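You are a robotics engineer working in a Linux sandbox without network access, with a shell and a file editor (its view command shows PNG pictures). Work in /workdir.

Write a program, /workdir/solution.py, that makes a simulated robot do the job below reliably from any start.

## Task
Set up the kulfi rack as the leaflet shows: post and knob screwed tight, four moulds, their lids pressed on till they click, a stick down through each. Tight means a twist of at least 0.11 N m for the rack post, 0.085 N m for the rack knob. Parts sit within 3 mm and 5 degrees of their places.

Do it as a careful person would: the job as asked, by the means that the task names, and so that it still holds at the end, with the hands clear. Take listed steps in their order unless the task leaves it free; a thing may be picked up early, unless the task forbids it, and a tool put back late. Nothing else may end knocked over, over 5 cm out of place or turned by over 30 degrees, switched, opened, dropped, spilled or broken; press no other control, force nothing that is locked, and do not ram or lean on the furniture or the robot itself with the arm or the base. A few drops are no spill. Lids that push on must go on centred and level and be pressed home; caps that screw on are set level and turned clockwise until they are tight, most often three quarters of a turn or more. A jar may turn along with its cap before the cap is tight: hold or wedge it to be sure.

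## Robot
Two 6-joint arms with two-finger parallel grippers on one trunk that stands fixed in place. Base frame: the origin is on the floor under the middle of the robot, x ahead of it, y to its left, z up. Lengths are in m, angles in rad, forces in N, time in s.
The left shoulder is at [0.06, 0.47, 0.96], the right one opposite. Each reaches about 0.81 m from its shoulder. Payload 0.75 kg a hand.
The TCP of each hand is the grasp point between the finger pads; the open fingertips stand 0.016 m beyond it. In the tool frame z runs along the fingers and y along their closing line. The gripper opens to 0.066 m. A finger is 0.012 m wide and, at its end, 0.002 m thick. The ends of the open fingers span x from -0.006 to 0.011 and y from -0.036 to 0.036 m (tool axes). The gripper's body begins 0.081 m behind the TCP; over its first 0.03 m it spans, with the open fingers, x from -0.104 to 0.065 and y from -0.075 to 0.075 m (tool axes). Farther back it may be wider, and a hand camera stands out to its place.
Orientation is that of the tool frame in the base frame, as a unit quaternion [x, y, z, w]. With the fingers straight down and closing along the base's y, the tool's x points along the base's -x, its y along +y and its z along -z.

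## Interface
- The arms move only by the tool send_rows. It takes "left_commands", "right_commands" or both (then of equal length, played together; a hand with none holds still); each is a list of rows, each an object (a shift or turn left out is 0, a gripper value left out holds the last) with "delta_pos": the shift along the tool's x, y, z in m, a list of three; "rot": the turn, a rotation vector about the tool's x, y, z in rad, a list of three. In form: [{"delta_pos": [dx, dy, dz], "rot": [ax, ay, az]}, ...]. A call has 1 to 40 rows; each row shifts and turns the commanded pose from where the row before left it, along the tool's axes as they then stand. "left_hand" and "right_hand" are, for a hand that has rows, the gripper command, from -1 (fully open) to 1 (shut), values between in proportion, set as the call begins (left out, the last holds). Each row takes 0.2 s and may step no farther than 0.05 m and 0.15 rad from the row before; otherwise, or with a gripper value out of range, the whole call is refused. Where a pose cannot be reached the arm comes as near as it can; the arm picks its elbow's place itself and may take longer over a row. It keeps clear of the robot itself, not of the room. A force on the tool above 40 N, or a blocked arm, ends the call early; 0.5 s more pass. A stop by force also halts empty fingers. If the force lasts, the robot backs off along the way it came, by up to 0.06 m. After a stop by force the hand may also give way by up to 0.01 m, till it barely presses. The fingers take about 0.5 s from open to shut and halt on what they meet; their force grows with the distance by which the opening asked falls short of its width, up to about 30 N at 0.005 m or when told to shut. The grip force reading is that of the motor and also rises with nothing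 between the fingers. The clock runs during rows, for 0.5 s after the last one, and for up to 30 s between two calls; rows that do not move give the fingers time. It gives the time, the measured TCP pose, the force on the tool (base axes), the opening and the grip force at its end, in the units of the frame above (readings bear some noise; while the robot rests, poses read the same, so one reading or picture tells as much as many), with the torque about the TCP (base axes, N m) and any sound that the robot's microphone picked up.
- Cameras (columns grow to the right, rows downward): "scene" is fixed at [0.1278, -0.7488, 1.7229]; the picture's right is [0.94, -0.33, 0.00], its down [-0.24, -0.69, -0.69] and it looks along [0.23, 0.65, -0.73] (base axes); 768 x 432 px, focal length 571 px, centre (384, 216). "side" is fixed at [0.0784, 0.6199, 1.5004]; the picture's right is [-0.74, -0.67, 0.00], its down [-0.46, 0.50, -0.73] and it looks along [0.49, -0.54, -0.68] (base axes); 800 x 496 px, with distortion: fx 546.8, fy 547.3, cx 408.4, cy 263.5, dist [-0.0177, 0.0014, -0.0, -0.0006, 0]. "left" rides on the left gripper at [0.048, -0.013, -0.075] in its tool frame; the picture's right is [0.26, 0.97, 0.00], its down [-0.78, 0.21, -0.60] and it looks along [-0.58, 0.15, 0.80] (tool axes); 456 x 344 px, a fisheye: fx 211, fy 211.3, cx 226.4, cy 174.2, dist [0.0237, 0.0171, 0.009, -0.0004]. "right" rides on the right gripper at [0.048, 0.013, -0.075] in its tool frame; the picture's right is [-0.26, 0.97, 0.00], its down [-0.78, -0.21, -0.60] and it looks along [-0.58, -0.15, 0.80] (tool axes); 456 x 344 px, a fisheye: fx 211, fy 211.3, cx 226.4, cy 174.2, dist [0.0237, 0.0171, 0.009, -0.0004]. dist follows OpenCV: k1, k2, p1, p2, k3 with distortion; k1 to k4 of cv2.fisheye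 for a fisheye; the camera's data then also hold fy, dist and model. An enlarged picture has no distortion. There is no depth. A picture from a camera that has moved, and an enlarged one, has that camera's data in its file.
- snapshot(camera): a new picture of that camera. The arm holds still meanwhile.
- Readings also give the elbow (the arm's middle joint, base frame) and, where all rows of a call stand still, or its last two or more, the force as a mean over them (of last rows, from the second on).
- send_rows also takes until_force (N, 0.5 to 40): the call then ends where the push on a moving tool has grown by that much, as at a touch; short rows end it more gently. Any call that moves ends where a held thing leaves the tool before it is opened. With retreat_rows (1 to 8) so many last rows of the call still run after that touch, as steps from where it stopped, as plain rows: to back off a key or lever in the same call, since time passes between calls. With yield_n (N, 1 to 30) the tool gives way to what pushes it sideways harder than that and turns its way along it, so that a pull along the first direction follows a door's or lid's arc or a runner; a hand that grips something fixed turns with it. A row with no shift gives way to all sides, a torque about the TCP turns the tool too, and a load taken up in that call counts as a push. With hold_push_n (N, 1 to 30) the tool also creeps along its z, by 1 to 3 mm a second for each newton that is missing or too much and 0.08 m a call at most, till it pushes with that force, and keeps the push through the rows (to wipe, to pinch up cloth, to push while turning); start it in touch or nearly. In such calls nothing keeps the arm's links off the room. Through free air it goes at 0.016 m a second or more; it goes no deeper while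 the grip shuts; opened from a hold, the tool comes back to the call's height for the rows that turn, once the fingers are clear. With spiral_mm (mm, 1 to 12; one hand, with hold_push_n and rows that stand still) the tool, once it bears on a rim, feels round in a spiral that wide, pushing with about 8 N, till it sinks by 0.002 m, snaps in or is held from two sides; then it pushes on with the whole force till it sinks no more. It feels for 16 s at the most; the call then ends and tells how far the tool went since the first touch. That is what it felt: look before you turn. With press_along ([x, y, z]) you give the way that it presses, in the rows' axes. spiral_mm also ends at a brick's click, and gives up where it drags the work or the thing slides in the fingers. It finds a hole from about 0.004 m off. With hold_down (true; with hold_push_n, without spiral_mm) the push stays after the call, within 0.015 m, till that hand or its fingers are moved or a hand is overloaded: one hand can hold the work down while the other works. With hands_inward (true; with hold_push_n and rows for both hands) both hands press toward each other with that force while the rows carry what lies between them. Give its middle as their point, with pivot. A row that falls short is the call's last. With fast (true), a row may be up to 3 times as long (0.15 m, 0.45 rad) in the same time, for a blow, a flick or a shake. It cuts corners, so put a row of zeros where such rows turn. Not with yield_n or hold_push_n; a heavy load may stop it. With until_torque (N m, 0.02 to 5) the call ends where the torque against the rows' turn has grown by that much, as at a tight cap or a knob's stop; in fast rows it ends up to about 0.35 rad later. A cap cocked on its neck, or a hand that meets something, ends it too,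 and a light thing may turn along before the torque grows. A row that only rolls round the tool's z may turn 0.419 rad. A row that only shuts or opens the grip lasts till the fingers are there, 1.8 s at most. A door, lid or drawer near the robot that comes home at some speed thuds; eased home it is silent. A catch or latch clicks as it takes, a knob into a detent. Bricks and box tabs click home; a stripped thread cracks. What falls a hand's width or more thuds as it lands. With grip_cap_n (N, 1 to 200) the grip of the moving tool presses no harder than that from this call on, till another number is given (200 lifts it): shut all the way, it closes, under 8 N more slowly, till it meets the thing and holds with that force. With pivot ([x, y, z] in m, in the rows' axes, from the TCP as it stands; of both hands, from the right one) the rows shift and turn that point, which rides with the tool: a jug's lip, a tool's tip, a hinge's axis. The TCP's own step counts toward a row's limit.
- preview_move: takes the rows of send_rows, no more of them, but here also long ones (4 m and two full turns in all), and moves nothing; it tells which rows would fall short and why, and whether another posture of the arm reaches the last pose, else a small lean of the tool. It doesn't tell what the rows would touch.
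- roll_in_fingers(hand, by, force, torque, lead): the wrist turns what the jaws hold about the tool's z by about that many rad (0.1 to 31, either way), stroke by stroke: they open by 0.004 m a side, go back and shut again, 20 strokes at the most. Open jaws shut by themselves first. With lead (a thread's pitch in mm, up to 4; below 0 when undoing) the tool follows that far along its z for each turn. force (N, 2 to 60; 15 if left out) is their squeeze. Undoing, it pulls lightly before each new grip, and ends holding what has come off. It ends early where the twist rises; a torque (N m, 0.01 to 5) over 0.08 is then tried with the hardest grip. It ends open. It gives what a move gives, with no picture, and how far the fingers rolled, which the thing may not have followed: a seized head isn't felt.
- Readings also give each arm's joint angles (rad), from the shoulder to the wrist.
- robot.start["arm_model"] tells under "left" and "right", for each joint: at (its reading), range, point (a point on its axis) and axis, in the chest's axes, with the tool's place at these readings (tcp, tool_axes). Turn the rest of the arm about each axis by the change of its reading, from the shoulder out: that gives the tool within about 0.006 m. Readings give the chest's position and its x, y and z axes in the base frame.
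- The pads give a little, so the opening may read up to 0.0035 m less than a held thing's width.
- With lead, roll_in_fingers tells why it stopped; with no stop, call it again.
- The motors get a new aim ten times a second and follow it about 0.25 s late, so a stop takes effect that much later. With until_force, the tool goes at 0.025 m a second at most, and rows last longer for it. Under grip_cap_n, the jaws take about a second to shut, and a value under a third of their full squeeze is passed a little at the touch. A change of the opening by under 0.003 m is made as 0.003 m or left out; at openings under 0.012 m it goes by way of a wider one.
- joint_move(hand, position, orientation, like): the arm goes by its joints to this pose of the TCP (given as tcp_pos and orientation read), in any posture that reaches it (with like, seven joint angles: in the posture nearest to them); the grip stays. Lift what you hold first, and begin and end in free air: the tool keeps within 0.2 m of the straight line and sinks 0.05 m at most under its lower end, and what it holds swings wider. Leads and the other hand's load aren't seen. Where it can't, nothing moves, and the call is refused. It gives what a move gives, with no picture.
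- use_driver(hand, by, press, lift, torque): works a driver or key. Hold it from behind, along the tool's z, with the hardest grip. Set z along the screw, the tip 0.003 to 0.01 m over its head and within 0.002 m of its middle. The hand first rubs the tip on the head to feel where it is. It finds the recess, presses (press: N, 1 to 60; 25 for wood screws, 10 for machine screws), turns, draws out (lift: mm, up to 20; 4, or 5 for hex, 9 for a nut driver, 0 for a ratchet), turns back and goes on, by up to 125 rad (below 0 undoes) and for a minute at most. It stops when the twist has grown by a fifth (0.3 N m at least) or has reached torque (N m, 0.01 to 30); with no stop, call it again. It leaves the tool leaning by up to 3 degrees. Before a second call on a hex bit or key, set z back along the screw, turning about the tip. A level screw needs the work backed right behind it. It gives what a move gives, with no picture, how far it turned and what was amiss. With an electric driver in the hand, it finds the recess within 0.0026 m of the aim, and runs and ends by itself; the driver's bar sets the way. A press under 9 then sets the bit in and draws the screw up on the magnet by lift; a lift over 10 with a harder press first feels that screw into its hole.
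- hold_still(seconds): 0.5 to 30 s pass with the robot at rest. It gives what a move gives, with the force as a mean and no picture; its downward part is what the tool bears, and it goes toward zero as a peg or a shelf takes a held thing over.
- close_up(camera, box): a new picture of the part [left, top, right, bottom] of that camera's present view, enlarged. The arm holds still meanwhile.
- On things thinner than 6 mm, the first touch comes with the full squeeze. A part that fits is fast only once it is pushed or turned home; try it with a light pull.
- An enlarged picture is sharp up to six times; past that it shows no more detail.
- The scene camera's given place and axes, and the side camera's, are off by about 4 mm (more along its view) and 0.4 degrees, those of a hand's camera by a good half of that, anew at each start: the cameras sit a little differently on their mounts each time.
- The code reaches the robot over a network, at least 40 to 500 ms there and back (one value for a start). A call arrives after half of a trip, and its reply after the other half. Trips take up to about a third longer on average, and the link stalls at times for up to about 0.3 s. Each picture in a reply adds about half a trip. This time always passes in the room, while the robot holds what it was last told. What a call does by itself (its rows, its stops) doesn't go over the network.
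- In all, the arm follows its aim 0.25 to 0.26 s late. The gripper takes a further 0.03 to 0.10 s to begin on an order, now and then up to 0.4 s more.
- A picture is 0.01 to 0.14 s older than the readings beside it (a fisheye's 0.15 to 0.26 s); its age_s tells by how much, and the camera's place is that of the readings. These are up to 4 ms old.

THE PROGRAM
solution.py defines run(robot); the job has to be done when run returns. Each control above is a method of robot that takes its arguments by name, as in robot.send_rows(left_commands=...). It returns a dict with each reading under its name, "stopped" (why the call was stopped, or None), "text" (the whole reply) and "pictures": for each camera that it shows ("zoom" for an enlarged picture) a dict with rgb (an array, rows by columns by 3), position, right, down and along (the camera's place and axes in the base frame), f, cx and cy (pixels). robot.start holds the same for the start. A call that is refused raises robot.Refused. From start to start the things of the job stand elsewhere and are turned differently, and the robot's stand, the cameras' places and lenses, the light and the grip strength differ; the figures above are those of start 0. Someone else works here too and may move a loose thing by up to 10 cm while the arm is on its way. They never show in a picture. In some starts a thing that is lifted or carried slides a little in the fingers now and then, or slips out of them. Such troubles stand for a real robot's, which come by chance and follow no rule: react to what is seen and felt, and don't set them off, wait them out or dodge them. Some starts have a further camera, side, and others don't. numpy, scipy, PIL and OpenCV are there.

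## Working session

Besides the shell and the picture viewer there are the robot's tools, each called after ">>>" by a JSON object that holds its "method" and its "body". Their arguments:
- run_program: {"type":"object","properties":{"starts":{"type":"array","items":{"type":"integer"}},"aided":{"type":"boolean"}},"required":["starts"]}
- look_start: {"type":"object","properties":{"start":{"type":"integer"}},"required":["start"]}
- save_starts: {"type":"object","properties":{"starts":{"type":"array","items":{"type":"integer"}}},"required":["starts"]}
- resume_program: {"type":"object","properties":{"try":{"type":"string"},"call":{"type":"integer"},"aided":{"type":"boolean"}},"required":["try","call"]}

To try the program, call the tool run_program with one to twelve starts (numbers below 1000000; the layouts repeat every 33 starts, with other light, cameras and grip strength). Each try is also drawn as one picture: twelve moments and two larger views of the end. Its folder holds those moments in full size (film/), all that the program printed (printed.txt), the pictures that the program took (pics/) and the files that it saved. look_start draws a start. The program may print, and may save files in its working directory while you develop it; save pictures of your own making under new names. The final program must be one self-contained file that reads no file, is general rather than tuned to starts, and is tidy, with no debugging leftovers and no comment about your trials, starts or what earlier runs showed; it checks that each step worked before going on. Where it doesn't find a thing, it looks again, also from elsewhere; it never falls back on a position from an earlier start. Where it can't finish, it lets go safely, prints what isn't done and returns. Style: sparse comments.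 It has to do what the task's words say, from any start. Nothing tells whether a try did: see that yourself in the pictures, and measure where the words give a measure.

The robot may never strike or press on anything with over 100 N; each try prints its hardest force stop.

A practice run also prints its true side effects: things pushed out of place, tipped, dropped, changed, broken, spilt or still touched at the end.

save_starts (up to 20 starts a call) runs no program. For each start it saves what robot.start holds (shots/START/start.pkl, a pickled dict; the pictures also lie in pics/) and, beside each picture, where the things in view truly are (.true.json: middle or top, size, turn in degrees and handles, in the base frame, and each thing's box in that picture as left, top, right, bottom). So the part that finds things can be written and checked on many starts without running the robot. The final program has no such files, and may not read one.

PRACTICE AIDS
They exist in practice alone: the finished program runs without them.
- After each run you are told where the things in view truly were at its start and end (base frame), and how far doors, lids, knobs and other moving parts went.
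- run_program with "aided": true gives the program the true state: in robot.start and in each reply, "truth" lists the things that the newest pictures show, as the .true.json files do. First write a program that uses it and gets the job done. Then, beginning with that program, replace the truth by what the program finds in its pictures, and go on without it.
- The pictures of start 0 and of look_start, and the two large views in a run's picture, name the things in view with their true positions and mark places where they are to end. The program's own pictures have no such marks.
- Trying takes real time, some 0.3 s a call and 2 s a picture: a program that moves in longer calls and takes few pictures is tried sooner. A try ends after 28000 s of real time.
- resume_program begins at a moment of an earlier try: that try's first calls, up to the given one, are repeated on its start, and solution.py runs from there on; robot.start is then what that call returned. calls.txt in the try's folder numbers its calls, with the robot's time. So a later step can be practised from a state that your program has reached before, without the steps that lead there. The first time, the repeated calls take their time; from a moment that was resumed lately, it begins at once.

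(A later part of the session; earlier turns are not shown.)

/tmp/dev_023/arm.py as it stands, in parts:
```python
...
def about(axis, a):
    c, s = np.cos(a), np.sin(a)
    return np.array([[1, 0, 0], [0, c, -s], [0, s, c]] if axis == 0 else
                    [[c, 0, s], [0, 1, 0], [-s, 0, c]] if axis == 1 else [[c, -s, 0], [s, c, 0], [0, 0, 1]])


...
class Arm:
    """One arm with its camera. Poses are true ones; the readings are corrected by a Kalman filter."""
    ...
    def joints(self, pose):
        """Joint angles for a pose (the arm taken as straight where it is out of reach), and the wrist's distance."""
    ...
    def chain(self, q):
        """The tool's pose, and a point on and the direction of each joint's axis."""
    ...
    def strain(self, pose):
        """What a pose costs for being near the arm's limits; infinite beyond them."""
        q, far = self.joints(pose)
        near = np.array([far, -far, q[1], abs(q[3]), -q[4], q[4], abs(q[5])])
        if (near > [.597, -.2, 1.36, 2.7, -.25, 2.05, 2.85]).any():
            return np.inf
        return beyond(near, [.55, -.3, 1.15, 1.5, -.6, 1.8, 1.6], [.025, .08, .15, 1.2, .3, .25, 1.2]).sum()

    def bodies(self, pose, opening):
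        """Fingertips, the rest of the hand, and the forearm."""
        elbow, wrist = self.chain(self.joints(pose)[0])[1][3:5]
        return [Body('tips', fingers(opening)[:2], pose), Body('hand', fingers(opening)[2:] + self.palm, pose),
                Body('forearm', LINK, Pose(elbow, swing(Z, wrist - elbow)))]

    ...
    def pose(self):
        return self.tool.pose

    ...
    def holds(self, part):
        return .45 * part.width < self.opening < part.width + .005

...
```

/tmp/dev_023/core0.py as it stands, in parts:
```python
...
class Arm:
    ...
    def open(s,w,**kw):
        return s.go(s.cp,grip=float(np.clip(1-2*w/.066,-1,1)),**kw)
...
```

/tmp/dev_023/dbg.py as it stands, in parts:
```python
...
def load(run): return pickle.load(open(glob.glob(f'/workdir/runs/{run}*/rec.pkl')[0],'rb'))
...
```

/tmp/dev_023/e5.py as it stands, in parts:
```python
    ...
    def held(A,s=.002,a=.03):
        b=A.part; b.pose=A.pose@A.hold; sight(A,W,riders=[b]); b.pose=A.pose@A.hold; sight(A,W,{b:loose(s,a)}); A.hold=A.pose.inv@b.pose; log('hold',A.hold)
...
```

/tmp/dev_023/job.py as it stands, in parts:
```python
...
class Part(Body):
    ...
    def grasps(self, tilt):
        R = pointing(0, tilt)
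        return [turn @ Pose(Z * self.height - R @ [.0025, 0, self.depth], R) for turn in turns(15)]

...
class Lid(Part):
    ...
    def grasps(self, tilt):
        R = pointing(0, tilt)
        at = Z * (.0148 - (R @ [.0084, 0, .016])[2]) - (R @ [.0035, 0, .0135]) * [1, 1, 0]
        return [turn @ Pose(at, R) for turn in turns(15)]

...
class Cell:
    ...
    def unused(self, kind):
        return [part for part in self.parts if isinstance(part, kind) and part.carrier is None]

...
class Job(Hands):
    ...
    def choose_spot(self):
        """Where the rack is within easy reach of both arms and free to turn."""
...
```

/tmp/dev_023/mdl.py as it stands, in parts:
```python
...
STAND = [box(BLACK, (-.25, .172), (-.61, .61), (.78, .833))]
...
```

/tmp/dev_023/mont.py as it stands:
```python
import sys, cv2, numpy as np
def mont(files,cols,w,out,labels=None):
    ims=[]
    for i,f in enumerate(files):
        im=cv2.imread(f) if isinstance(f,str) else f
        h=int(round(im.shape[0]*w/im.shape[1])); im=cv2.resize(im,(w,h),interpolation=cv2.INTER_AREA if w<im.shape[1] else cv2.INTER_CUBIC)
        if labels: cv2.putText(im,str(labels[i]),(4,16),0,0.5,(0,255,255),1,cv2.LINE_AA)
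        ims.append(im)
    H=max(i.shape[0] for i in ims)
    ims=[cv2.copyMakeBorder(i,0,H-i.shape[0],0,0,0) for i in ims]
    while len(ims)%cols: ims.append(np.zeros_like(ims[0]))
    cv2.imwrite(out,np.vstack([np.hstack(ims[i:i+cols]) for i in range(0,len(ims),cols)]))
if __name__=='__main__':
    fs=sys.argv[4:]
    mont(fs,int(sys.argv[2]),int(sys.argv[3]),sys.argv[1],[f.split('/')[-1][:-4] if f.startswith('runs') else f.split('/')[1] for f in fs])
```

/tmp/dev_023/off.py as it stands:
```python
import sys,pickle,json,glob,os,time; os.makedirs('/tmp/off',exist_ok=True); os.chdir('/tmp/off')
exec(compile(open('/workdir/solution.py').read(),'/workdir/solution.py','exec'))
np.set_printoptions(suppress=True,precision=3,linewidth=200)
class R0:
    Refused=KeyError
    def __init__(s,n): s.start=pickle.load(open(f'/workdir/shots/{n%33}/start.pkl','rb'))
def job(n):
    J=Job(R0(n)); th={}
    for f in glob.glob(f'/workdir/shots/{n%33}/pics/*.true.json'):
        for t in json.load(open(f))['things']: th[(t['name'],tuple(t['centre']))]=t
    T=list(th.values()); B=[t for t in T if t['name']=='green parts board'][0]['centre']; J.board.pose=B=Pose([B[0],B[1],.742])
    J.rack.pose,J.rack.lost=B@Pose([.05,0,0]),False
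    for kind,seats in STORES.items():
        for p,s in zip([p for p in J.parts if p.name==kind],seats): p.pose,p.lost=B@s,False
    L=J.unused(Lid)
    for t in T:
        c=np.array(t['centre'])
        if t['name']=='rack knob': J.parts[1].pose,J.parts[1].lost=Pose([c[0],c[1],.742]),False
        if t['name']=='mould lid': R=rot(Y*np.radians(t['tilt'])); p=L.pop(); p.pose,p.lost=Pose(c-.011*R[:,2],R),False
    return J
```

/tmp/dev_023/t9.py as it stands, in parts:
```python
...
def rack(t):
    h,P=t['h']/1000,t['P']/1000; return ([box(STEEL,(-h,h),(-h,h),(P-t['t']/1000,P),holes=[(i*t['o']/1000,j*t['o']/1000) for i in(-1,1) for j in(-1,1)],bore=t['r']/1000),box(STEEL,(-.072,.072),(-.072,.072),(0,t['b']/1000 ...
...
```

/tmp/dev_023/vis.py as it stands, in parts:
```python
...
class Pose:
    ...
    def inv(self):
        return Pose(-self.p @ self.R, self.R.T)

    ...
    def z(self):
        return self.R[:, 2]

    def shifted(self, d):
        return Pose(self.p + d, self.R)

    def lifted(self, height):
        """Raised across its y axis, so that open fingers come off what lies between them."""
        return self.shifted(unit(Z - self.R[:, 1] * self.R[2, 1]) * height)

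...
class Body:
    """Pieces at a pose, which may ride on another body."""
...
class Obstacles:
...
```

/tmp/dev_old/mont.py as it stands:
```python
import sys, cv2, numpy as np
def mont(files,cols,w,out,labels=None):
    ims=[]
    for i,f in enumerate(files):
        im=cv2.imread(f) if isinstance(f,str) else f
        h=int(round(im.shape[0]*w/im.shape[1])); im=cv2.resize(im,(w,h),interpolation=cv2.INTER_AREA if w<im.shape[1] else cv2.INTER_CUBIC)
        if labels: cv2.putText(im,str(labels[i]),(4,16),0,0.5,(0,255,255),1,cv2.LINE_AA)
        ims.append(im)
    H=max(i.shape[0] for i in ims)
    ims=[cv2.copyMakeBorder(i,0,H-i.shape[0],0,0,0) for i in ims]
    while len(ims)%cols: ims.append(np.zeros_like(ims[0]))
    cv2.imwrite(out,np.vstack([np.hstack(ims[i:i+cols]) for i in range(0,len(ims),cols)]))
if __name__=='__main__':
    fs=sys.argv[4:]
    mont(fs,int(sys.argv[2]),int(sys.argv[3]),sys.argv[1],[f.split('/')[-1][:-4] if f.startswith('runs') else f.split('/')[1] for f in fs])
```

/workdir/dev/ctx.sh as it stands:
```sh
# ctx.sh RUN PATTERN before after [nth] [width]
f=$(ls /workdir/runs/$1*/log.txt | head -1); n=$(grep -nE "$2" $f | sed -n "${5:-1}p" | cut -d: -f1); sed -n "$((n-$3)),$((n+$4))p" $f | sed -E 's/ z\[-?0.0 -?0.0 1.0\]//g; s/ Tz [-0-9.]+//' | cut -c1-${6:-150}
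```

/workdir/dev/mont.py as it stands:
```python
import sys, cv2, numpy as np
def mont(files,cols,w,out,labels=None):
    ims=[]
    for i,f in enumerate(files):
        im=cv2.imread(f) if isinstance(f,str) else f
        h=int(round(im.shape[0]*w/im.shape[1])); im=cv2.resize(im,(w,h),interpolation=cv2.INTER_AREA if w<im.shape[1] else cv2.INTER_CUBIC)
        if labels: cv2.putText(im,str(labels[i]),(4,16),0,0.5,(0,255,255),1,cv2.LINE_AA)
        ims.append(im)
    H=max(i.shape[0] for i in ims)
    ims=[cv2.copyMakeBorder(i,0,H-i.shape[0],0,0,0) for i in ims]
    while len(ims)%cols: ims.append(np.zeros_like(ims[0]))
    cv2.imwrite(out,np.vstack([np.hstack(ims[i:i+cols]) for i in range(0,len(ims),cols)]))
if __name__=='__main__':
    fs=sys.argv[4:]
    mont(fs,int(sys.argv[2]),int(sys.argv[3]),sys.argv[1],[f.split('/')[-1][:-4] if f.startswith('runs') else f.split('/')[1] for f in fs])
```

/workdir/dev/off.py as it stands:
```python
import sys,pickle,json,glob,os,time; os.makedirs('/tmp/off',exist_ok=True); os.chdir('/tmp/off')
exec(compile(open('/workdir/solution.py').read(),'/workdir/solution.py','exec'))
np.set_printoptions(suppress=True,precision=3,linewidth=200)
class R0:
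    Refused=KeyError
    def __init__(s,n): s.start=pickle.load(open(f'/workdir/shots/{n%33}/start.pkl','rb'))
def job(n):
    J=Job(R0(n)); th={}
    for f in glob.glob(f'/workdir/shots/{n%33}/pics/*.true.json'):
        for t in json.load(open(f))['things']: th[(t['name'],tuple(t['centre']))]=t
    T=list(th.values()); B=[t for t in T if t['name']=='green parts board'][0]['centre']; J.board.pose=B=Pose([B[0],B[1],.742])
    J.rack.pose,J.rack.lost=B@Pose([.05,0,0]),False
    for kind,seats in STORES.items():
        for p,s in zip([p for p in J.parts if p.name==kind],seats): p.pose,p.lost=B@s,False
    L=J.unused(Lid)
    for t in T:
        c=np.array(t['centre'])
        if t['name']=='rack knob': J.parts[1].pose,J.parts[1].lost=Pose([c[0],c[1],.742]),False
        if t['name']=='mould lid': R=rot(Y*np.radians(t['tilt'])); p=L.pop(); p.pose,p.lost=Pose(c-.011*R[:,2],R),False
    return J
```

View /tmp/b.png

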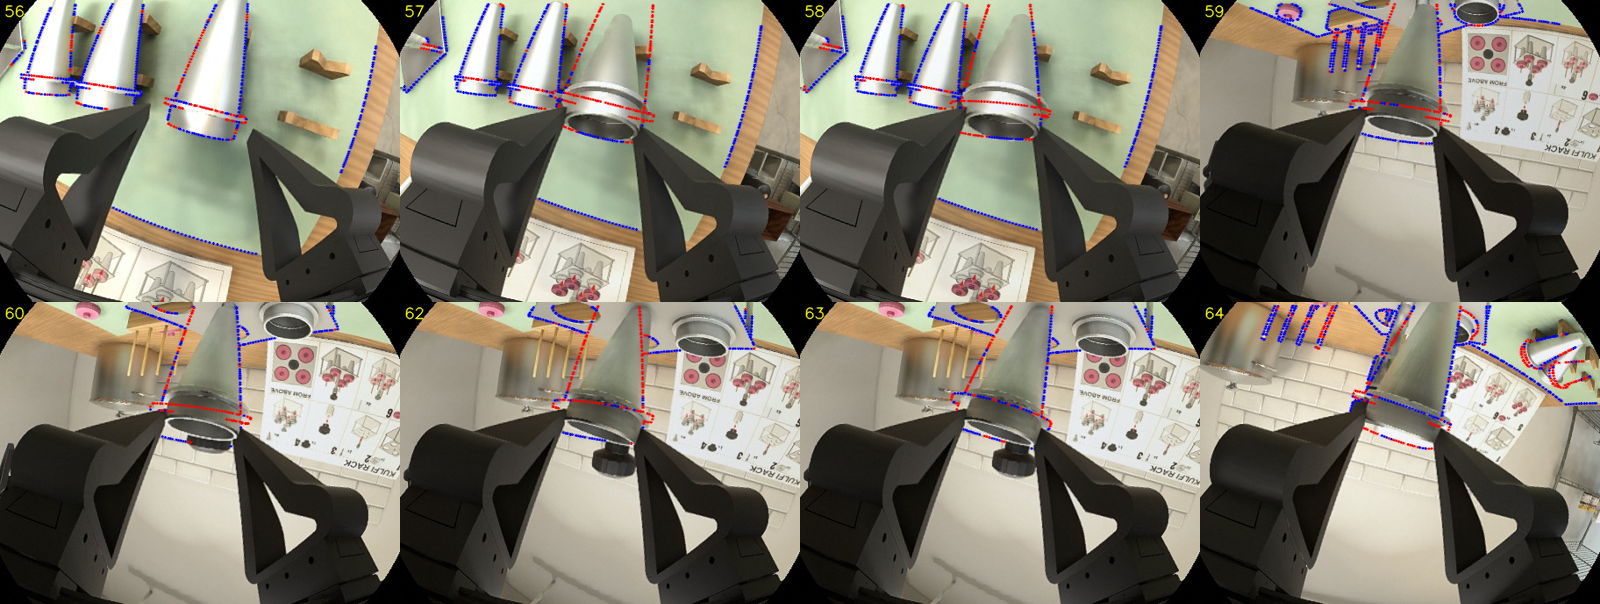

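View /tmp/a.png

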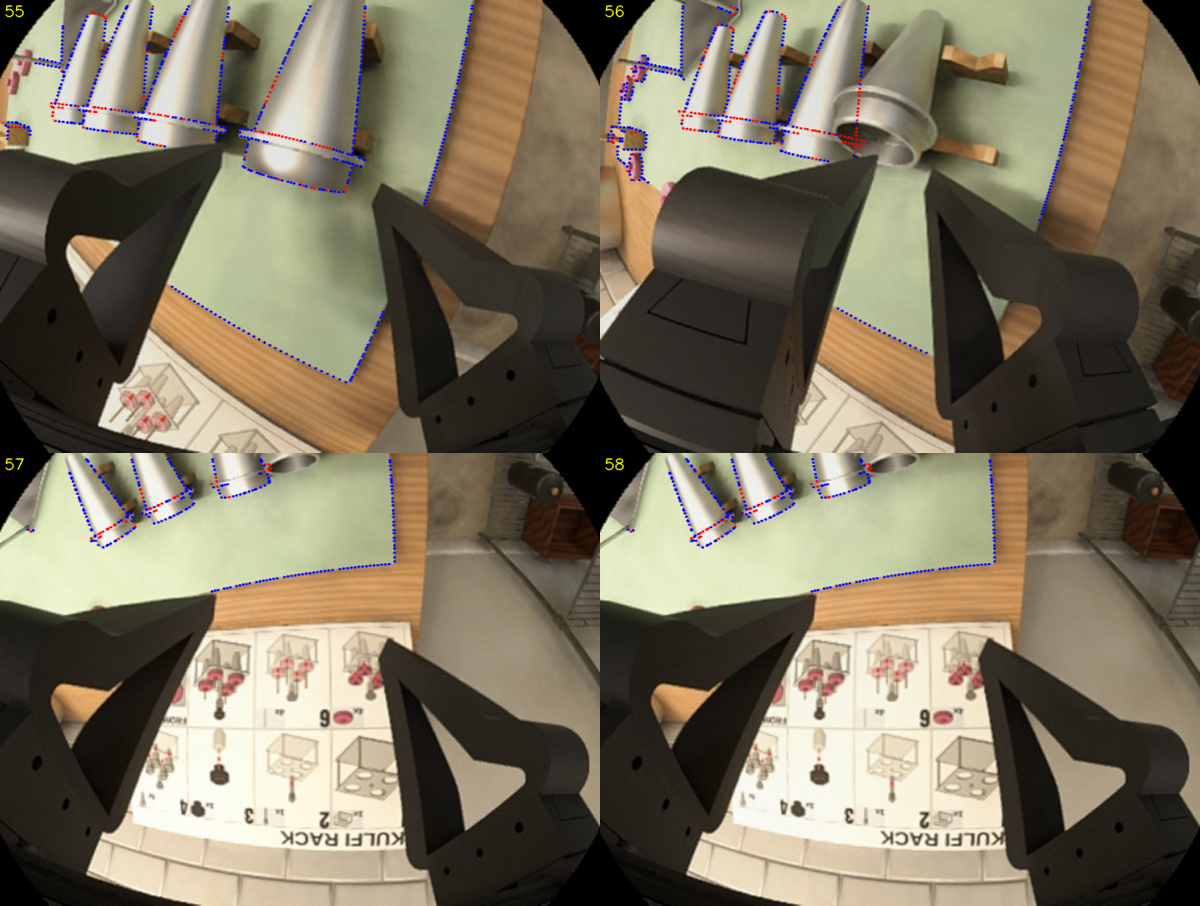

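```bash
cd /workdir && cat > dev/slides.py <<'E'
import sys,re
run=sys.argv[1]; sys.argv=sys.argv[:1]
exec(open('/workdir/dev/dbg.py').read())
for d in sorted(glob.glob(f'/workdir/runs/{run}*')):
    R=pickle.load(open(d+'/rec.pkl','rb'))['rec']; last={}; out=[]
    for i,r in enumerate(R):
        if 'bodies' not in r: continue
        E=Pose(*r['eye']); H=Pose(*r['hand']); held=None
        for k,(n,p,M) in enumerate(r['bodies']):
            g=dict(post=.087,knob=.02,mould=.0135,lid=.018,stick=.123).get(n)
            w=dict(post=.022,knob=.036,mould=.0438,lid=.0146,stick=.005).get(n)
            if g and np.linalg.norm(Pose(p,M)@(Z*g)-H.p)<.022 and r['op']<w+.03:
                c=E.inv@Pose(p,M); held=(n,c@(Z*g),c.z,r['op']<w+.002,r['t'],p[2])
        a=last.get(r['arm']); last[r['arm']]=held
        if a and held and a[0]==held[0] and held[3] and a[3]:
            s=np.linalg.norm(held[1]-a[1])*1000; t=np.degrees(np.arccos(min(1,held[2]@a[2])))
            if s>3 or t>5: out.append(f'{i}:{held[0]} {s:.0f}mm {t:.0f}deg')
    print(d[-9:],*out,sep=' | ')
E
python3 dev/slides.py 023; grep -nE "TROUBLE|^##|MOVED" runs/023_start53/log.txt | cut -c1-150 | head -30; cat runs/023_start53/printed.txt runs/023_start144/printed.txt
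```

```text
_start144
3_start33
3_start35 | 149:stick 4mm 1deg | 203:stick 3mm 0deg | 217:stick 5mm 1deg | 221:stick 7mm 2deg
3_start36 | 155:stick 4mm 1deg | 159:stick 3mm 1deg | 172:stick 4mm 1deg | 189:stick 8mm 3deg | 197:stick 4mm 1deg | 201:stick 6mm 4deg
3_start42 | 51:knob 4mm 1deg
3_start43 | 204:stick 4mm 1deg | 216:stick 5mm 1deg | 218:stick 4mm 2deg
3_start48 | 39:knob 3mm 1deg | 188:stick 3mm 0deg | 215:stick 3mm 1deg
3_start53 | 36:knob 3mm 1deg | 58:mould 3mm 10deg | 63:mould 3mm 8deg | 64:mould 4mm 7deg | 68:mould 14mm 4deg | 69:mould 4mm 3deg | 73:mould 6mm 15deg
3_start56 | 20:post 4mm 2deg | 40:knob 3mm 1deg | 234:stick 5mm 1deg | 238:stick 6mm 3deg
3_start60 | 180:stick 4mm 1deg | 195:stick 6mm 1deg | 203:stick 7mm 2deg | 205:stick 4mm 1deg | 207:stick 8mm 4deg
3_start62 | 44:knob 3mm 2deg
3_start64
3:## finding the parts t 2 cpu 0
28:## bringing the rack within reach t 2 cpu 3
41:## the post t 25 cpu 5
133:## the knob t 140 cpu 10
232:## mould 1 t 287 cpu 15
266:## mould 2 t 333 cpu 17
295:TROUBLE the left arm stopped: stopped in row 21 (left hand): the force on the tool passed its limit at 44 N (the readings are from after the stop)
315:TROUBLE the left arm stopped: stopped in row 21 (left hand): the force on the tool passed its limit at 40 N (the readings are from after the stop)
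341:## mould 3 t 428 cpu 23
346:TROUBLE the mould is not where it was
416:TROUBLE a mould is not to be found
483:TROUBLE a mould is not to be found
550:TROUBLE a mould is not to be found
617:TROUBLE a mould is not to be found
684:TROUBLE a mould is not to be found
691:## end t 650 cpu 56
Stopped, as a mould is not to be found. Not done: mould 3, mould 4, lid 1, lid 2, lid 3, lid 4, stick 1, stick 2, stick 3, stick 4
Stopped, as a mould is not to be found. Not done: mould 1, mould 2, mould 3, mould 4, lid 1, lid 2, lid 3, lid 4, stick 1, stick 2, stick 3, stick 4
```

```bash
cd /workdir && sed -n 296,352p runs/023_start53/log.txt | cut -c1-170 | sed 's/stops so far.*//' ; python3 dev/dbg.py 023_start53 '[57,64,68,69,70,73,74,75,76,77,78,79]' 4 400
```

```text
 . 374 l sync [308.6 -85.5 938.5] lag [-1 -2 -11] F [1 -12 2] Tz 0.31 op 41.8 34 
 . 376 l send 9 [307.1 -81.1 963] lag [-2 2 -35] F [-2 -1 -8] Tz 0.21 op 41.6 33 
 . 377 r sync [298.5 -419.9 1038] lag [-3 -1 -6] F [-6 -2 -6] Tz 0.01 op 55.4 0 
plan Mould left 0 ((0.3 l))
 . 380 l send 14 [291.3 -72.8 973.9] lag [0 -3 -3] F [-2 -2 4] Tz 0.3 op 41.6 33 
  go miss [-2 2 1 -6 -9 -4] q [-1.47 0.94 0.87 1.13 1.35 -1.81]
pic 64 l  [0.5 1.2 0.3] [-0.1 -0.1 -0.2] 660 0.56 (mould <[295.1 -75.4 954.8] z[0.115 -0.037 0.993]> 165 0.45)
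 . 383 l send 6 [300.7 -73.3 957] lag [-1 0 -6] F [-1 1 3] Tz 0 op 41.5 33 
pic 65 l  [0.4 -0.3 0] [0 0 0] 249 0.55 (mould <[305.8 -78.4 938.4] z[0.005 0.002 1.0]> 169 0.46)
over [-2.5 0.9 17] [0.005 0.002 1]
 . 384 l send 3 [302.2 -73.7 950.5] lag [-1 2 -8] F [-2 10 2] Tz 0.29 op 41.5 33 
pic 66 l  [0.1 0 0.3] [0 0 0] 253 0.54 (mould <[305.5 -78.9 932.1] z[0.007 0.002 1.0]> 166 0.45)
over [-3.1 0.5 10.7] [0.007 0.002 1]
 . 386 l send 3 [302.9 -73.5 942.2] lag [-1 1 -5] F [-1 0 3] Tz 0.32 op 41.5 33 
over [-0.97 0.84 1.76] [0.003 0.001 1]
 . 389 l send 13 [306.5 -77.4 938.4] lag [3 -3 37] F [-3 2 25] Tz 0.56 op 41.8 33 
pic 67 l  [-0.3 -0.2 0.1] [0 0 0] 253 0.43 (mould <[309.3 -82.5 919.8] z[-0.062 0.025 0.998]> 167 0.26)
pic 68 l  [-0.1 -0.1 0.1] [0 0 0] 254 0.65 (mould <[323.1 -78.7 919.3] z[-0.045 -0.035 0.998]> 168 0.6)
 . 394 l send 27 [287.8 -87.1 933.6] lag [-1 -7 70] F [-2 6 0] Tz -0.13 op 41.9 33 
TROUBLE the left arm stopped: stopped in row 21 (left hand): the force on the tool passed its limit at 40 N (the readings are from after the stop); the commanded pose is 
 . 395 l sync [287.9 -87 933.6] lag [1 1 -11] F [0 -10 1] Tz 0.12 op 41.9 33 
 . 397 l send 10 [286.8 -87.9 963.9] lag [-1 -1 -34] F [0 -1 -6] Tz -0.37 op 41.9 33 
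 . 398 r sync [299 -419.6 1041] lag [-1 0 -6] F [0 -2 -4] Tz -0.02 op 55.4 0 
plan Mould left 0 ((3 l) (1.2 l) (2.1 l))
 . 407 l send 46 [413.8 -73.6 1134] lag [-19 18 148] F [-13 12 -4] Tz -0.3 op 41.8 33 
 . 409 l send 46 [434 -90.8 977.3] lag [0 2 -8] F [-12 10 0] Tz 0.32 op 41.8 33 
  go miss [-1 -2 0 -1 -3 -3] q [-0.73 1.11 0.63 -1.26 1.08 1.41]
pic 69 l  [0.8 2.7 0.4] [0 0 0.2] 529 0.57 (mould <[430.7 -101.9 955.7] z[-0.049 0.01 0.999]> 185 0.43)
 . 411 l send 8 [418.2 -91.6 956.4] lag [2 2 -36] F [18 -15 -4] Tz -0.31 op 41.8 33 
pic 70 l  [-1.2 -0.6 0.1] [0 0 0] 240 0.48 (mould <[411.1 -105.9 934.3] z[0.002 -0.015 1.0]> 190 0.37)
over [-1.3 0.9 12.9] [0.002 -0.015 1]
 . 412 l send 2 [417.4 -92.1 956.1] lag [-1 1 -10] F [-10 8 2] Tz 0.28 op 41.8 33 
pic 71 l  [-0.3 -0.2 0] [0 0 0] 236 0.5 (mould <[411.2 -107.1 934.5] z[-0.009 -0.006 1.0]> 185 0.38)
over [-0.3 -1.1 13.1] [-0.009 -0.006 1]
 . 414 l send 4 [416.7 -90.7 946] lag [-2 1 -7] F [2 -1 3] Tz -0.35 op 41.8 33 
over [-0.56 0.99 2.62] [-0.005 -0.012 1]
 . 417 l send 13 [430.5 -88.4 931.6] lag [12 4 25] F [4 5 15] Tz -0.36 op 41 33 
pic 72 l  [0 0.3 -0.4] [0 0 0] 249 0.38 (mould <[425.8 -102.5 911.0] z[-0.01 0.037 0.999]> 179 0.25)
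pic 73 l  [-0.1 -0.1 -0.1] [0 0 0] 245 0.66 (mould <[423.9 -106.1 916.7] z[0.218 0.173 0.961]> 156 0.56)
 . 423 l send 23 [413.9 -92 861.8] lag [3 1 -7] F [8 -7 2] Tz -0.21 op 41 33 
foot 0.012 [-1.26 -1.44 4.22] [0.005 -0.009 1]
 . 425 l send 4 open 0.054 [414 -92.2 862] lag [3 1 -6] F [-5 3 1] Tz 0.25 op 54.1 0 
 . 428 l send 8 [410.7 -92.1 892.5] lag [-1 6 -39] F [1 0 -7] Tz 0.3 op 54.1 0 
pic 74 l zoom [-0.3 1.6 -0.9] [-0.2 0 0.3] 985 0.66 (rack <[359.2 -91.8 741.8] z[-0.001 -0.0 1.0]> 312 0.72) (mould <[411.3 -103.9 838.5] z[-0.002 0.015 1.0]> 118 0.65)
left at <[0.0 0.1 -0.1] z[0.007 0.013 1.0]> 0.649
## mould 3 t 428 cpu 23
plan Mould left 0.987 ((1.7 l))
 . 434 l send 23 open 0.060 [435.5 212.5 830.4] lag [-2 2 -3] F [-4 2 1] Tz 0.05 op 60.1 0 
  go miss [2 -1 -1 -6 -1 6] q [-0.44 0.86 1.23 -0.39 1.3 -0.24]
pic 75 l  [0.2 -2.5 0] [0 0 0.1] 512 0.46 (mould <[414.1 199.0 774.9] z[1.0 -0.003 -0.0]> 164 0.2)
TROUBLE the mould is not where it was
 . 435 l sync [436.4 209.6 830.6] lag [-4 4 -11] F [-8 3 0] Tz 0.08 op 60.1 0 
 . 436 r sync [298.8 -419.9 1044] lag [-2 -1 -6] F [-4 -1 -6] Tz 0 op 55.4 0 
watch left 5.33 False
 . 439 l send 13 open 0.066 [368 271.2 971.5] lag [0 0 -12] F [10 -5 2] Tz 0.05 op 66 0 
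  go miss [-1 1 1 2 0 5] q [-0.57 0.26 1.6 0 1.29 0]
pic 76 l  [-0.7 0.7 0.6] [0 0.1 -0.2] 321 0.8
```

View /tmp/a.png

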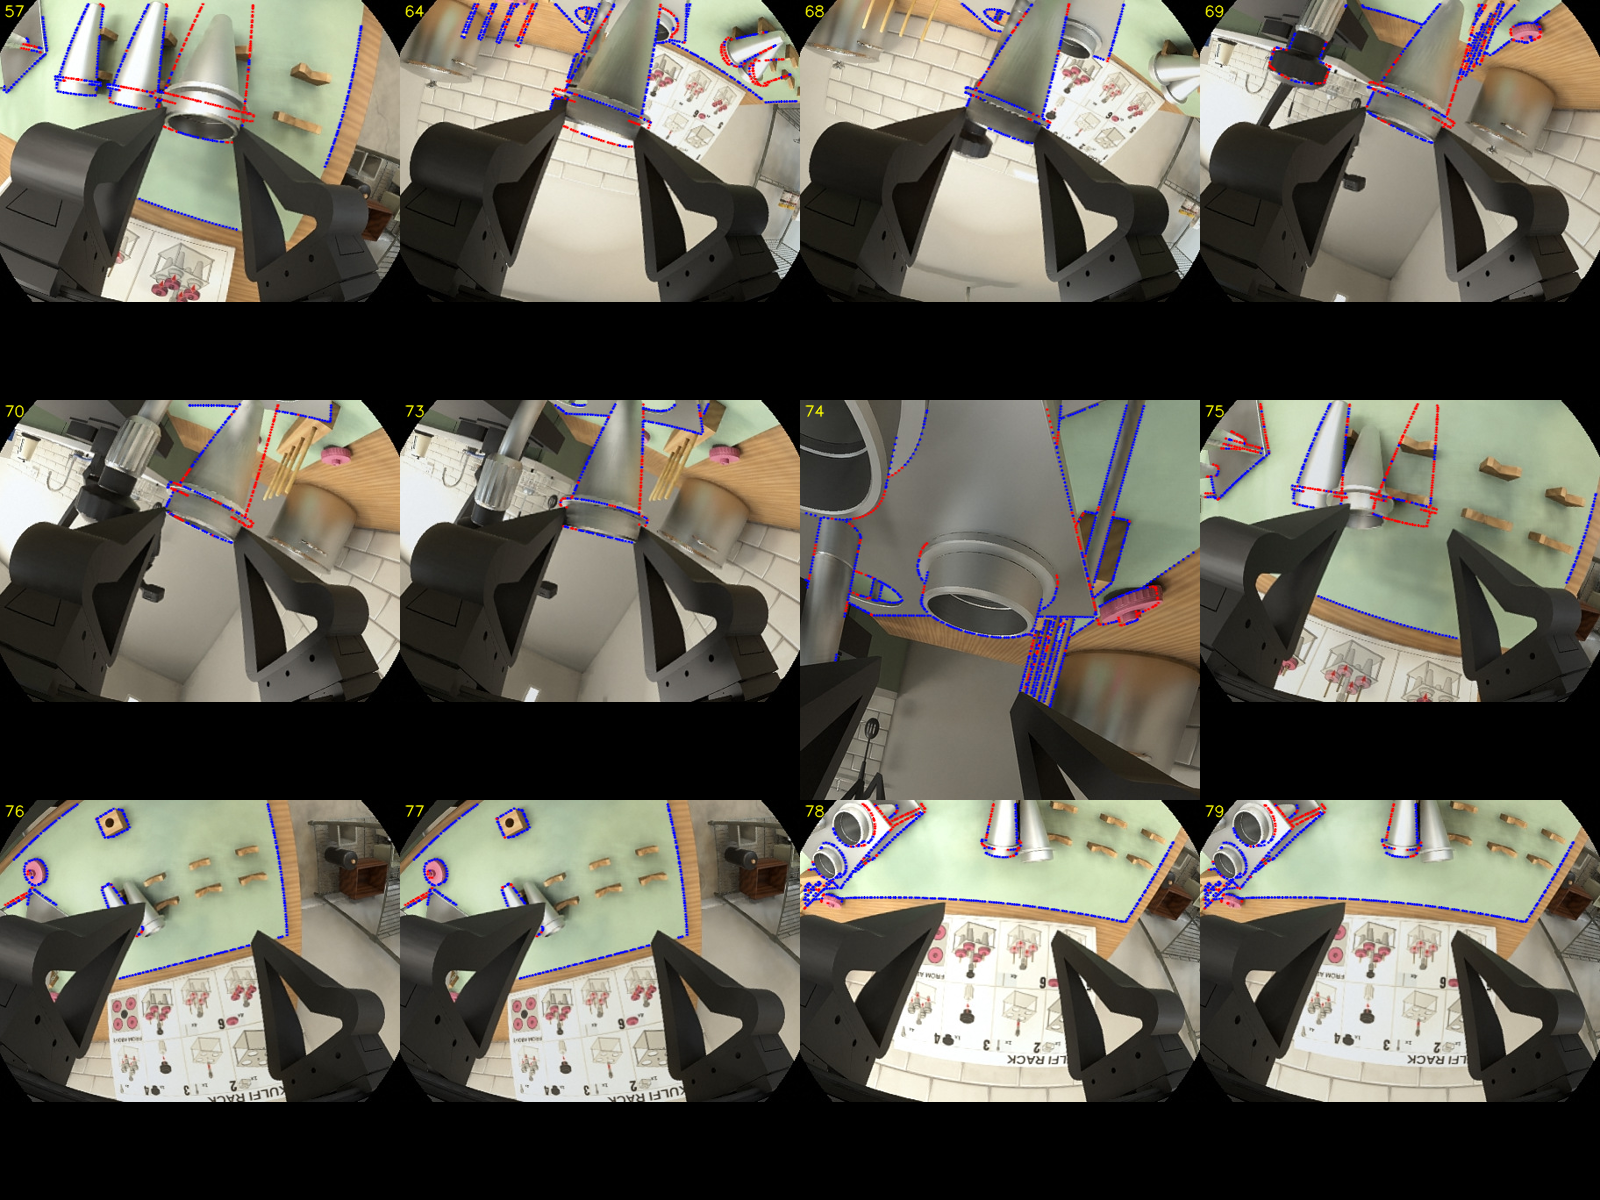

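```bash
cd /workdir && sh dev/ctx.sh 023_start62 "out of reach" 8 16 1 330; echo; sh dev/ctx.sh 023_start60 "out of reach" 4 4 1 330
```

```text
pic 110 l zoom [0.2 0.1 0.2] [0.1 0.1 0] 1377 0.59 (rack <[395.1 -105.2 741.4] z[-0.005 -0.003 1.0]> 251 0.56) (lid <[446.0 -115.3 844.0] z[-0.008 0.021 1.0]> 171 0.74)
left at <[3.6 -1.5 2.1] z[0.021 -0.01 1.0]> 0.737
## lid 2 t 686 cpu 37
plan Lid right 0.00571 ((0.6 r) (2 r) (0.6 r))
 . 695 r send 29 open 0.035 [263.9 -166.3 821.2] lag [0 -1 -6] F [2 0 4] op 35 0
  go miss [-1 -2 3 -16 8 8] q [0.67 0.44 2.26 1.75 0.6 -2.51]
pic 111 r  [-0.2 -1.9 -0.6] [-0.1 0 0.1] 600 0.6 (lid <[262.8 -164.2 742.1] z[0.0 0.001 1.0]> 106 0.67)
  refine lid <[262.8 -164.2 742.0]> (0.67)
 . 698 r send 8 [264.5 -168.4 803.1] lag [-3 -3 2] F [-6 -4 6] op 35 0 right hand out of reach, approached as far as the arm can: row 6 (row 6: the arm would meet the robot's body; short by 0.005 m and 0.0 rad)
pic 112 r  [0.1 -0.1 0.2] [0.1 -0.1 0] 548 0.61 (lid <[262.7 -164.2 742.1]> 118 0.71)
 . 700 r send 8 [267.1 -166.1 804] lag [1 0 20] F [-4 -4 6] op 35 0 right hand out of reach, approached as far as the arm can: row 3 (row 3: the arm would meet the robot's body; short by 0.003 m and 0.0 rad)
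 . 702 r send 9 [267.6 -162.9 805.1] lag [0 3 27] F [-5 -3 6] op 35 0 right hand out of reach, approached as far as the arm can: row 7 (row 7: the arm would meet the robot's body; short by 0.003 m and 0.0 rad)
 . 705 r send 10 [270.6 -161.8 806.3] lag [1 3 29] F [-4 -4 6] op 35 0
 . 708 r send 10 [272.5 -161.2 805.9] lag [2 4 30] F [-2 -1 5] op 35 0
at grasp [9.8 10 31.7 53.8 -32.7 -21]
 . 710 r send 4 open 0.000 [271.9 -161.3 805.6] lag [2 4 29] F [-4 -2 4] op 0 21
TROUBLE the fingers missed the lid
 . 711 l sync [436.5 -12.9 940.5] lag [-1 -1 -19] F [6 -6 -1] op 65.5 0
 . 712 r sync [275.3 -159.4 806.2] lag [-4 -4 -3] F [-6 -3 6] op 0 21
 . 714 r send 4 open 0.020 [275.9 -159 806] lag [-3 -3 -3] F [-6 -4 4] op 19.9 0
 . 715 r send 5 [276.4 -158.2 818.5] lag [-7 -4 -13] F [0 0 -8] op 19.9 0
plan Lid right 0.00571 ((0.4 r) (2.1 r) (0.4 r))
 . 719 r send 6 open 0.035 [267.7 -167.8 820.2] lag [-2 -2 -11] F [7 5 -9] op 35 0
  go miss [-5 -3 4 -19 -1 -5] q [0.66 0.44 2.27 1.74 0.6 -2.51]
pic 113 r  [-0.4 -0.3 -0.7] [0 0 0] 604 0.6 (lid <[262.7 -164.3 742.0] z[0.001 0.002 1.0]> 102 0.69)

 . 664 l send 4 [276 -68.5 942.2] lag [-2 0 -5] F [0 -1 4] op 42.4 33
over [0 -0.06 3.41] [-0.001 0.011 1]
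 . 668 l send 13 [275.6 -67.9 896.1] lag [-3 3 -9] F [-2 6 4] op 42.4 33
pic 97 l  [-0.6 -0.7 0.9] [0.1 0 0.1] 298 0.64 (mould <[280.1 -72.7 878.2] z[-0.002 0.006 1.0]> 142 0.63)
 . 672 l send 11 [275.3 -68.1 885.1] lag [-3 4 9] F [-2 7 5] op 42.4 33 left hand out of reach, approached as far as the arm can: row 9 (row 9: the arm would meet the robot's body; short by 0.003 m and 0.0 rad)
foot 0.012 [-0.7 1.2 29.1] [-0.002 0.006 1]
 . 674 l send 4 open 0.054 [276.1 -68.2 885] lag [-3 4 9] F [0 8 5] op 54.4 0
 . 676 l send 8 [277.7 -65.8 941.1] lag [-1 3 -7] F [1 -6 -7] op 54.4 0
pic 98 l zoom [0.5 -0.3 -0.8] [-0.1 0.1 0.1] 969 0.68 (rack <[332.7 -88.4 741.4] z[0.002 -0.0 1.0]> 58 0.7) (mould <[281.0 -74.6 836.4] z[-0.031 0.006 0.999]> 35 0.61)
```

```bash
cd /workdir && grep -nE "TROUBLE|^##|MOVED|^plan|^spot|left at" runs/023_start42/log.txt | cut -c1-150 | head -40; python3 - <<'E'
import sys; sys.argv=['x']
exec(open('/workdir/dev/dbg.py').read())
R=load('023_start42')['rec']; r=R[-1]
for n,p,M in r['bodies']: print(n,(p*1000).round(),np.degrees(np.arctan2(M[1,0],M[0,0])).round())
E
```

```text
3:## finding the parts t 2 cpu 0
37:## bringing the rack within reach t 13 cpu 3
38:spot [434.5 -146.6 742] (0.722 0.495)
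39:## clear lid <[400.9 -232.8 742.0] z[0.0 -0.0 1.0]> right <[404.0 -341.5 742.0] z[-0.0 -0.0 1.0]> 0.218
61:## clear lid <[397.3 -42.2 742.0] z[-0.0 0.0 1.0]> right <[463.8 -421.7 742.0] z[-0.0 -0.0 1.0]> 0.773
97:## the post t 108 cpu 8
98:plan Post left 0.201 ((1.5 l) (0.2 r))
146:left at <[-0.1 0.1 0.4] z[-0.003 0.023 1.0]> 0.586
195:## the knob t 222 cpu 14
196:plan Knob left 0.0228 ((3.6 l) (0.5 r))
246:left at <[-0.5 0.2 0.4] z[-0.031 0.012 0.999]> 0.557
300:## mould 1 t 361 cpu 19
301:plan Mould left 1.63 ((4 l))
333:left at <[-0.4 -1.1 -0.2] z[-0.026 -0.008 1.0]> 0.567
334:## mould 2 t 403 cpu 21
335:plan Mould left 2.02 ()
336:## spin 135
356:plan Mould left 2.02 ((5.7 l) (6.2 l))
387:left at <[-1.2 -0.5 0.3] z[0.015 -0.002 1.0]> 0.58
388:## mould 3 t 472 cpu 25
389:plan Mould left 3.98 ()
390:## spin 90
407:plan Mould left 3.98 ((13.4 l) (9.2 l))
437:left at <[-0.6 -0.2 0.1] z[-0.001 0.002 1.0]> 0.549
438:## mould 4 t 531 cpu 29
439:TROUBLE no way to take a mould
442:TROUBLE no way to take a mould
445:TROUBLE no way to take a mould
448:TROUBLE no way to take a mould
451:TROUBLE no way to take a mould
454:TROUBLE no way to take a mould
461:## end t 553 cpu 30
board [ 524. -172.  742.] -0.0
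blocks [ 524. -172.  742.] -0.0
table [ 524. -172.  742.] -0.0
cradles [ 524. -172.  742.] -0.0
backdrop [ 524. -172.  742.] -0.0
stand [0. 0. 0.] 0.0
rack [ 432. -144.  741.] 34.0
post [ 432. -143.  838.] 34.0
knob [ 432. -143.  938.] 34.0
mould [576. -22. 775.] 76.0
lid [ 404. -342.  742.] -0.0
stick [ 634. -352.  742.] -0.0
mould [442. -91. 838.] 34.0
lid [ 464. -421.  742.] -0.0
stick [ 634. -387.  742.] -0.0
mould [ 484. -154.  838.] 34.0
lid [ 603. -555.  742.] -0.0
stick [ 634. -422.  742.] -0.0
mould [ 421. -196.  838.] 34.0
lid [ 710. -455.  741.] -0.0
stick [ 634. -457.  742.] -0.0
tips [ 434. -144. 1009.] -140.0
hand [ 434. -144. 1009.] -140.0
forearm [ 213. -338. 1190.] -45.0
fingers [439. -80. 921.] -86.0
```

```bash
cd /workdir && cat > /tmp/p1.py <<'E'
exec(open('/workdir/dev/off.py').read())
for n in range(33):
    J=job(n)
    if J.board.pose.p[0]<.47: continue
    J.spot=J.choose_spot(); J.rack.pose=Pose(J.spot,about(2,.6))
    M=J.unused(Mould)
    out=[]
    for m in M[1:]: m.lost=True
    for arm in J.arms:
        h=J.holds(arm,[M[0]])[1]; out.append([(round(float(c),1),round(np.degrees(np.arccos(-g.z[2])))) for c,g in h][:3])
    print(n,J.board.pose.p[:2],J.spot[:2],out,flush=True)
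E
python3 /tmp/p1.py
```

```text
9 [ 0.519 -0.17 ] [ 0.429 -0.145] [[], [(7.0, 105), (7.6, 100), (8.4, 110)]]
```

```bash
cd /workdir && cat > /tmp/p1.py <<'E'
exec(open('/workdir/dev/off.py').read())
print([tuple((job(n).board.pose.p[:2]*1000).round().astype(int).tolist()) for n in range(33)])
J=job(9); J.board.pose=J.board.pose.shifted([.005,-.002,0]); J.rack.pose=Pose([.432,-.144,.742],about(2,np.radians(34)))
M=J.unused(Mould); m=M[0]; m.pose=Pose([.576,-.022,.775],m.pose.R)
for o in M[1:]: o.lost=True
room=J.room([m])
for arm in J.arms:
  for tilt in range(90,145,10):
    row=[]
    for k,g in enumerate(m.grasps(tilt)):
        p=m.pose@g; s=max(arm.strain(p),arm.strain(p.lifted(.05)))
        if s<99:
            gap=min(room.gap(arm,p.lifted(h),.06,-1) for h in (0,.02,.05)); row.append((k*15,round(float(s),1),round(gap*1000),room.all.nearest if hasattr(room.all,'nearest') else ''))
    print(arm.name,tilt,[r for r in row if r[2]>-8])
E
python3 /tmp/p1.py
```

```text
[(469, -20), (469, -120), (469, -20), (419, -20), (419, -70), (369, -20), (419, -20), (469, -120), (419, -20), (519, -170), (419, -70), (369, -20), (419, -120), (469, -120), (369, -20), (369, -70), (419, -70), (369, -20), (469, -20), (419, -120), (369, -20), (469, -70), (469, -20), (469, -120), (419, -120), (469, -20), (469, -20), (419, -70), (369, -20), (419, -70), (369, -20), (419, -120), (419, -70)]
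left 90 []
left 100 []
left 110 []
left 120 []
left 130 [(330, 2.9, 2, 'cradles')]
left 140 [(330, 2.7, -3, 'cradles')]
right 90 []
right 100 []
right 110 [(30, 2.4, 4, 'rack'), (45, 0.8, -2, 'rack')]
right 120 [(15, 3.7, 6, 'rack'), (30, 0.8, 0, 'rack')]
right 130 [(15, 1.4, 2, 'rack')]
right 140 [(15, 0.9, -6, 'rack')]
```

```bash
cd /workdir && cat > /tmp/p2.py <<'E'
exec(open('/workdir/dev/off.py').read())
for run,name,idx in (('023_start62','right',(111,112,113,114)),('023_start60','left',(96,97,98))):
    D=pickle.load(open(f'/workdir/runs/{run}/rec.pkl','rb')); R=D['rec']
    class Q: start=D['start']
    A=Arm(Q,name); S=Obstacles([Body('stand',STAND)])
    print(D['start']['chest position'],A.shoulder)
    for i in idx:
        p=Pose(*R[i]['hand']); q=A.joints(p)[0]; pts=A.chain(q)[1]
        print(i,p.p,p.z,'x',p.R[:,0],'elbow',pts[2],'wrist',pts[4],[round(S.gap([b],.3),3) for b in A.bodies(p,.035)])
E
python3 /tmp/p2.py; grep -h "refused\|TROUBLE" runs/023_start62/log.txt | cut -c1-250; tail -32 runs/023_start62/log.txt | cut -c1-200 | head -24
```

```text
[-0.0, 0.0002, 0.9601] [ 0.06 -0.47  0.96]
111 [ 0.263 -0.165  0.822] [ 0.012  0.718 -0.696] x [-0.003 -0.696 -0.718] elbow [ 0.165 -0.386  1.235] wrist [ 0.26  -0.309  0.961] [np.float64(0.055), np.float64(0.028), np.float64(0.114)]
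112 [ 0.264 -0.167  0.804] [ 0.017  0.718 -0.696] x [-0.001 -0.696 -0.718] elbow [ 0.18  -0.374  1.225] wrist [ 0.26  -0.31   0.943] [np.float64(0.056), np.float64(0.015), np.float64(0.098)]
113 [ 0.267 -0.167  0.821] [-0.005  0.719 -0.695] x [-0.001 -0.695 -0.719] elbow [ 0.17  -0.386  1.233] wrist [ 0.268 -0.31   0.96 ] [np.float64(0.06), np.float64(0.027), np.float64(0.112)]
114 [ 0.265 -0.167  0.804] [-0.002  0.72  -0.694] x [ 0.006 -0.694 -0.72 ] elbow [ 0.182 -0.375  1.224] wrist [ 0.265 -0.311  0.943] [np.float64(0.058), np.float64(0.018), np.float64(0.098)]
[-0.0002, 0.0001, 0.96] [0.06 0.47 0.96]
96 [ 0.275 -0.069  0.951] [ 0.692 -0.705 -0.154] x [-0.117  0.102 -0.988] elbow [0.097 0.278 1.196] wrist [0.137 0.072 0.982] [np.float64(0.105), np.float64(0.063), np.float64(0.124)]
97 [ 0.275 -0.067  0.895] [ 0.692 -0.705 -0.159] x [-0.112  0.113 -0.987] elbow [0.103 0.25  1.168] wrist [0.137 0.074 0.927] [np.float64(0.063), np.float64(0.012), np.float64(0.073)]
98 [ 0.277 -0.065  0.94 ] [ 0.704 -0.69  -0.167] x [-0.117  0.119 -0.986] elbow [0.097 0.275 1.192] wrist [0.136 0.073 0.974] [np.float64(0.095), np.float64(0.053), np.float64(0.117)]
TROUBLE the knob is not where it was
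TROUBLE the fingers missed the lid
TROUBLE the fingers missed the lid
TROUBLE it found no way there; nothing moved
TROUBLE it found no way there; nothing moved
TROUBLE it found no way there; nothing moved
TROUBLE it found no way there; nothing moved
TROUBLE it found no way there; nothing moved
 . 712 r sync [275.3 -159.4 806.2] lag [-4 -4 -3] F [-6 -3 6] Tz 0.01 op 0 21
 . 714 r send 4 open 0.020 [275.9 -159 806] lag [-3 -3 -3] F [-6 -4 4] Tz -0.05 op 19.9 0
 . 715 r send 5 [276.4 -158.2 818.5] lag [-7 -4 -13] F [0 0 -8] Tz 0.06 op 19.9 0
plan Lid right 0.00571 ((0.4 r) (2.1 r) (0.4 r))
 . 719 r send 6 open 0.035 [267.7 -167.8 820.2] lag [-2 -2 -11] F [7 5 -9] Tz 0.04 op 35 0
  go miss [-5 -3 4 -19 -1 -5] q [0.66 0.44 2.27 1.74 0.6 -2.51]
pic 113 r  [-0.4 -0.3 -0.7] [0 0 0] 604 0.6 (lid <[262.7 -164.3 742.0] z[0.001 0.002 1.0]> 102 0.69)
  refine lid <[262.7 -164.3 742.0] z[0.0 0.0 1.0]> (0.69)
 . 722 r send 8 [266.1 -168.3 803.7] lag [3 1 10] F [1 2 4] Tz -0.02 op 35 0 right hand out of reach, approached as far as the arm can: row 6 (row 6: the arm would meet the robot's body; short by 0.00
pic 114 r  [0.5 -0.1 0.4] [0 -0.1 0] 573 0.59 (lid <[262.5 -164.4 742.0] z[0.0 0.0 1.0]> 123 0.66)
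 . 724 r send 8 [263.9 -168.4 802.7] lag [5 3 28] F [-1 0 4] Tz -0.08 op 35 0 right hand out of reach, approached as far as the arm can: row 3 (row 3: the arm would meet the robot's body; short by 0.0
 . 726 r send 9 [261.6 -168.3 802] lag [3 1 33] F [-3 -2 5] Tz -0.05 op 35 0 right hand out of reach, approached as far as the arm can: row 7 (row 7: the arm would meet the robot's body; short by 0.00
 . 729 r send 9 [261.3 -166.6 804] lag [4 2 36] F [-2 -2 4] Tz 0.03 op 35 0
 . 731 r send 9 [259.7 -167.6 804.2] lag [6 4 39] F [2 0 4] Tz 0.14 op 35 0
at grasp [-2.8 3.9 30.1 29.4 18.7 27]
 . 733 r send 4 open 0.000 [258.3 -168.4 803.1] lag [5 3 38] F [-1 -1 3] Tz 0.05 op 0 21
TROUBLE the fingers missed the lid
 . 734 l sync [437 -11.3 940.7] lag [-2 2 -18] F [-3 4 -1] Tz -0.08 op 65.5 0
TROUBLE it found no way there; nothing moved
 . 735 l sync [437.2 -11.3 940.9] lag [-2 1 -18] F [-2 0 -1] Tz -0.01 op 65.5 0
TROUBLE it found no way there; nothing moved
 . 737 l sync [437.3 -11.3 941] lag [-2 1 -18] F [-1 0 -1] Tz -0.05 op 65.5 0
TROUBLE it found no way there; nothing moved
 . 738 l sync [437.5 -11.3 941.2] lag [-2 1 -18] F [-4 2 -1] Tz 0.06 op 65.5 0
```

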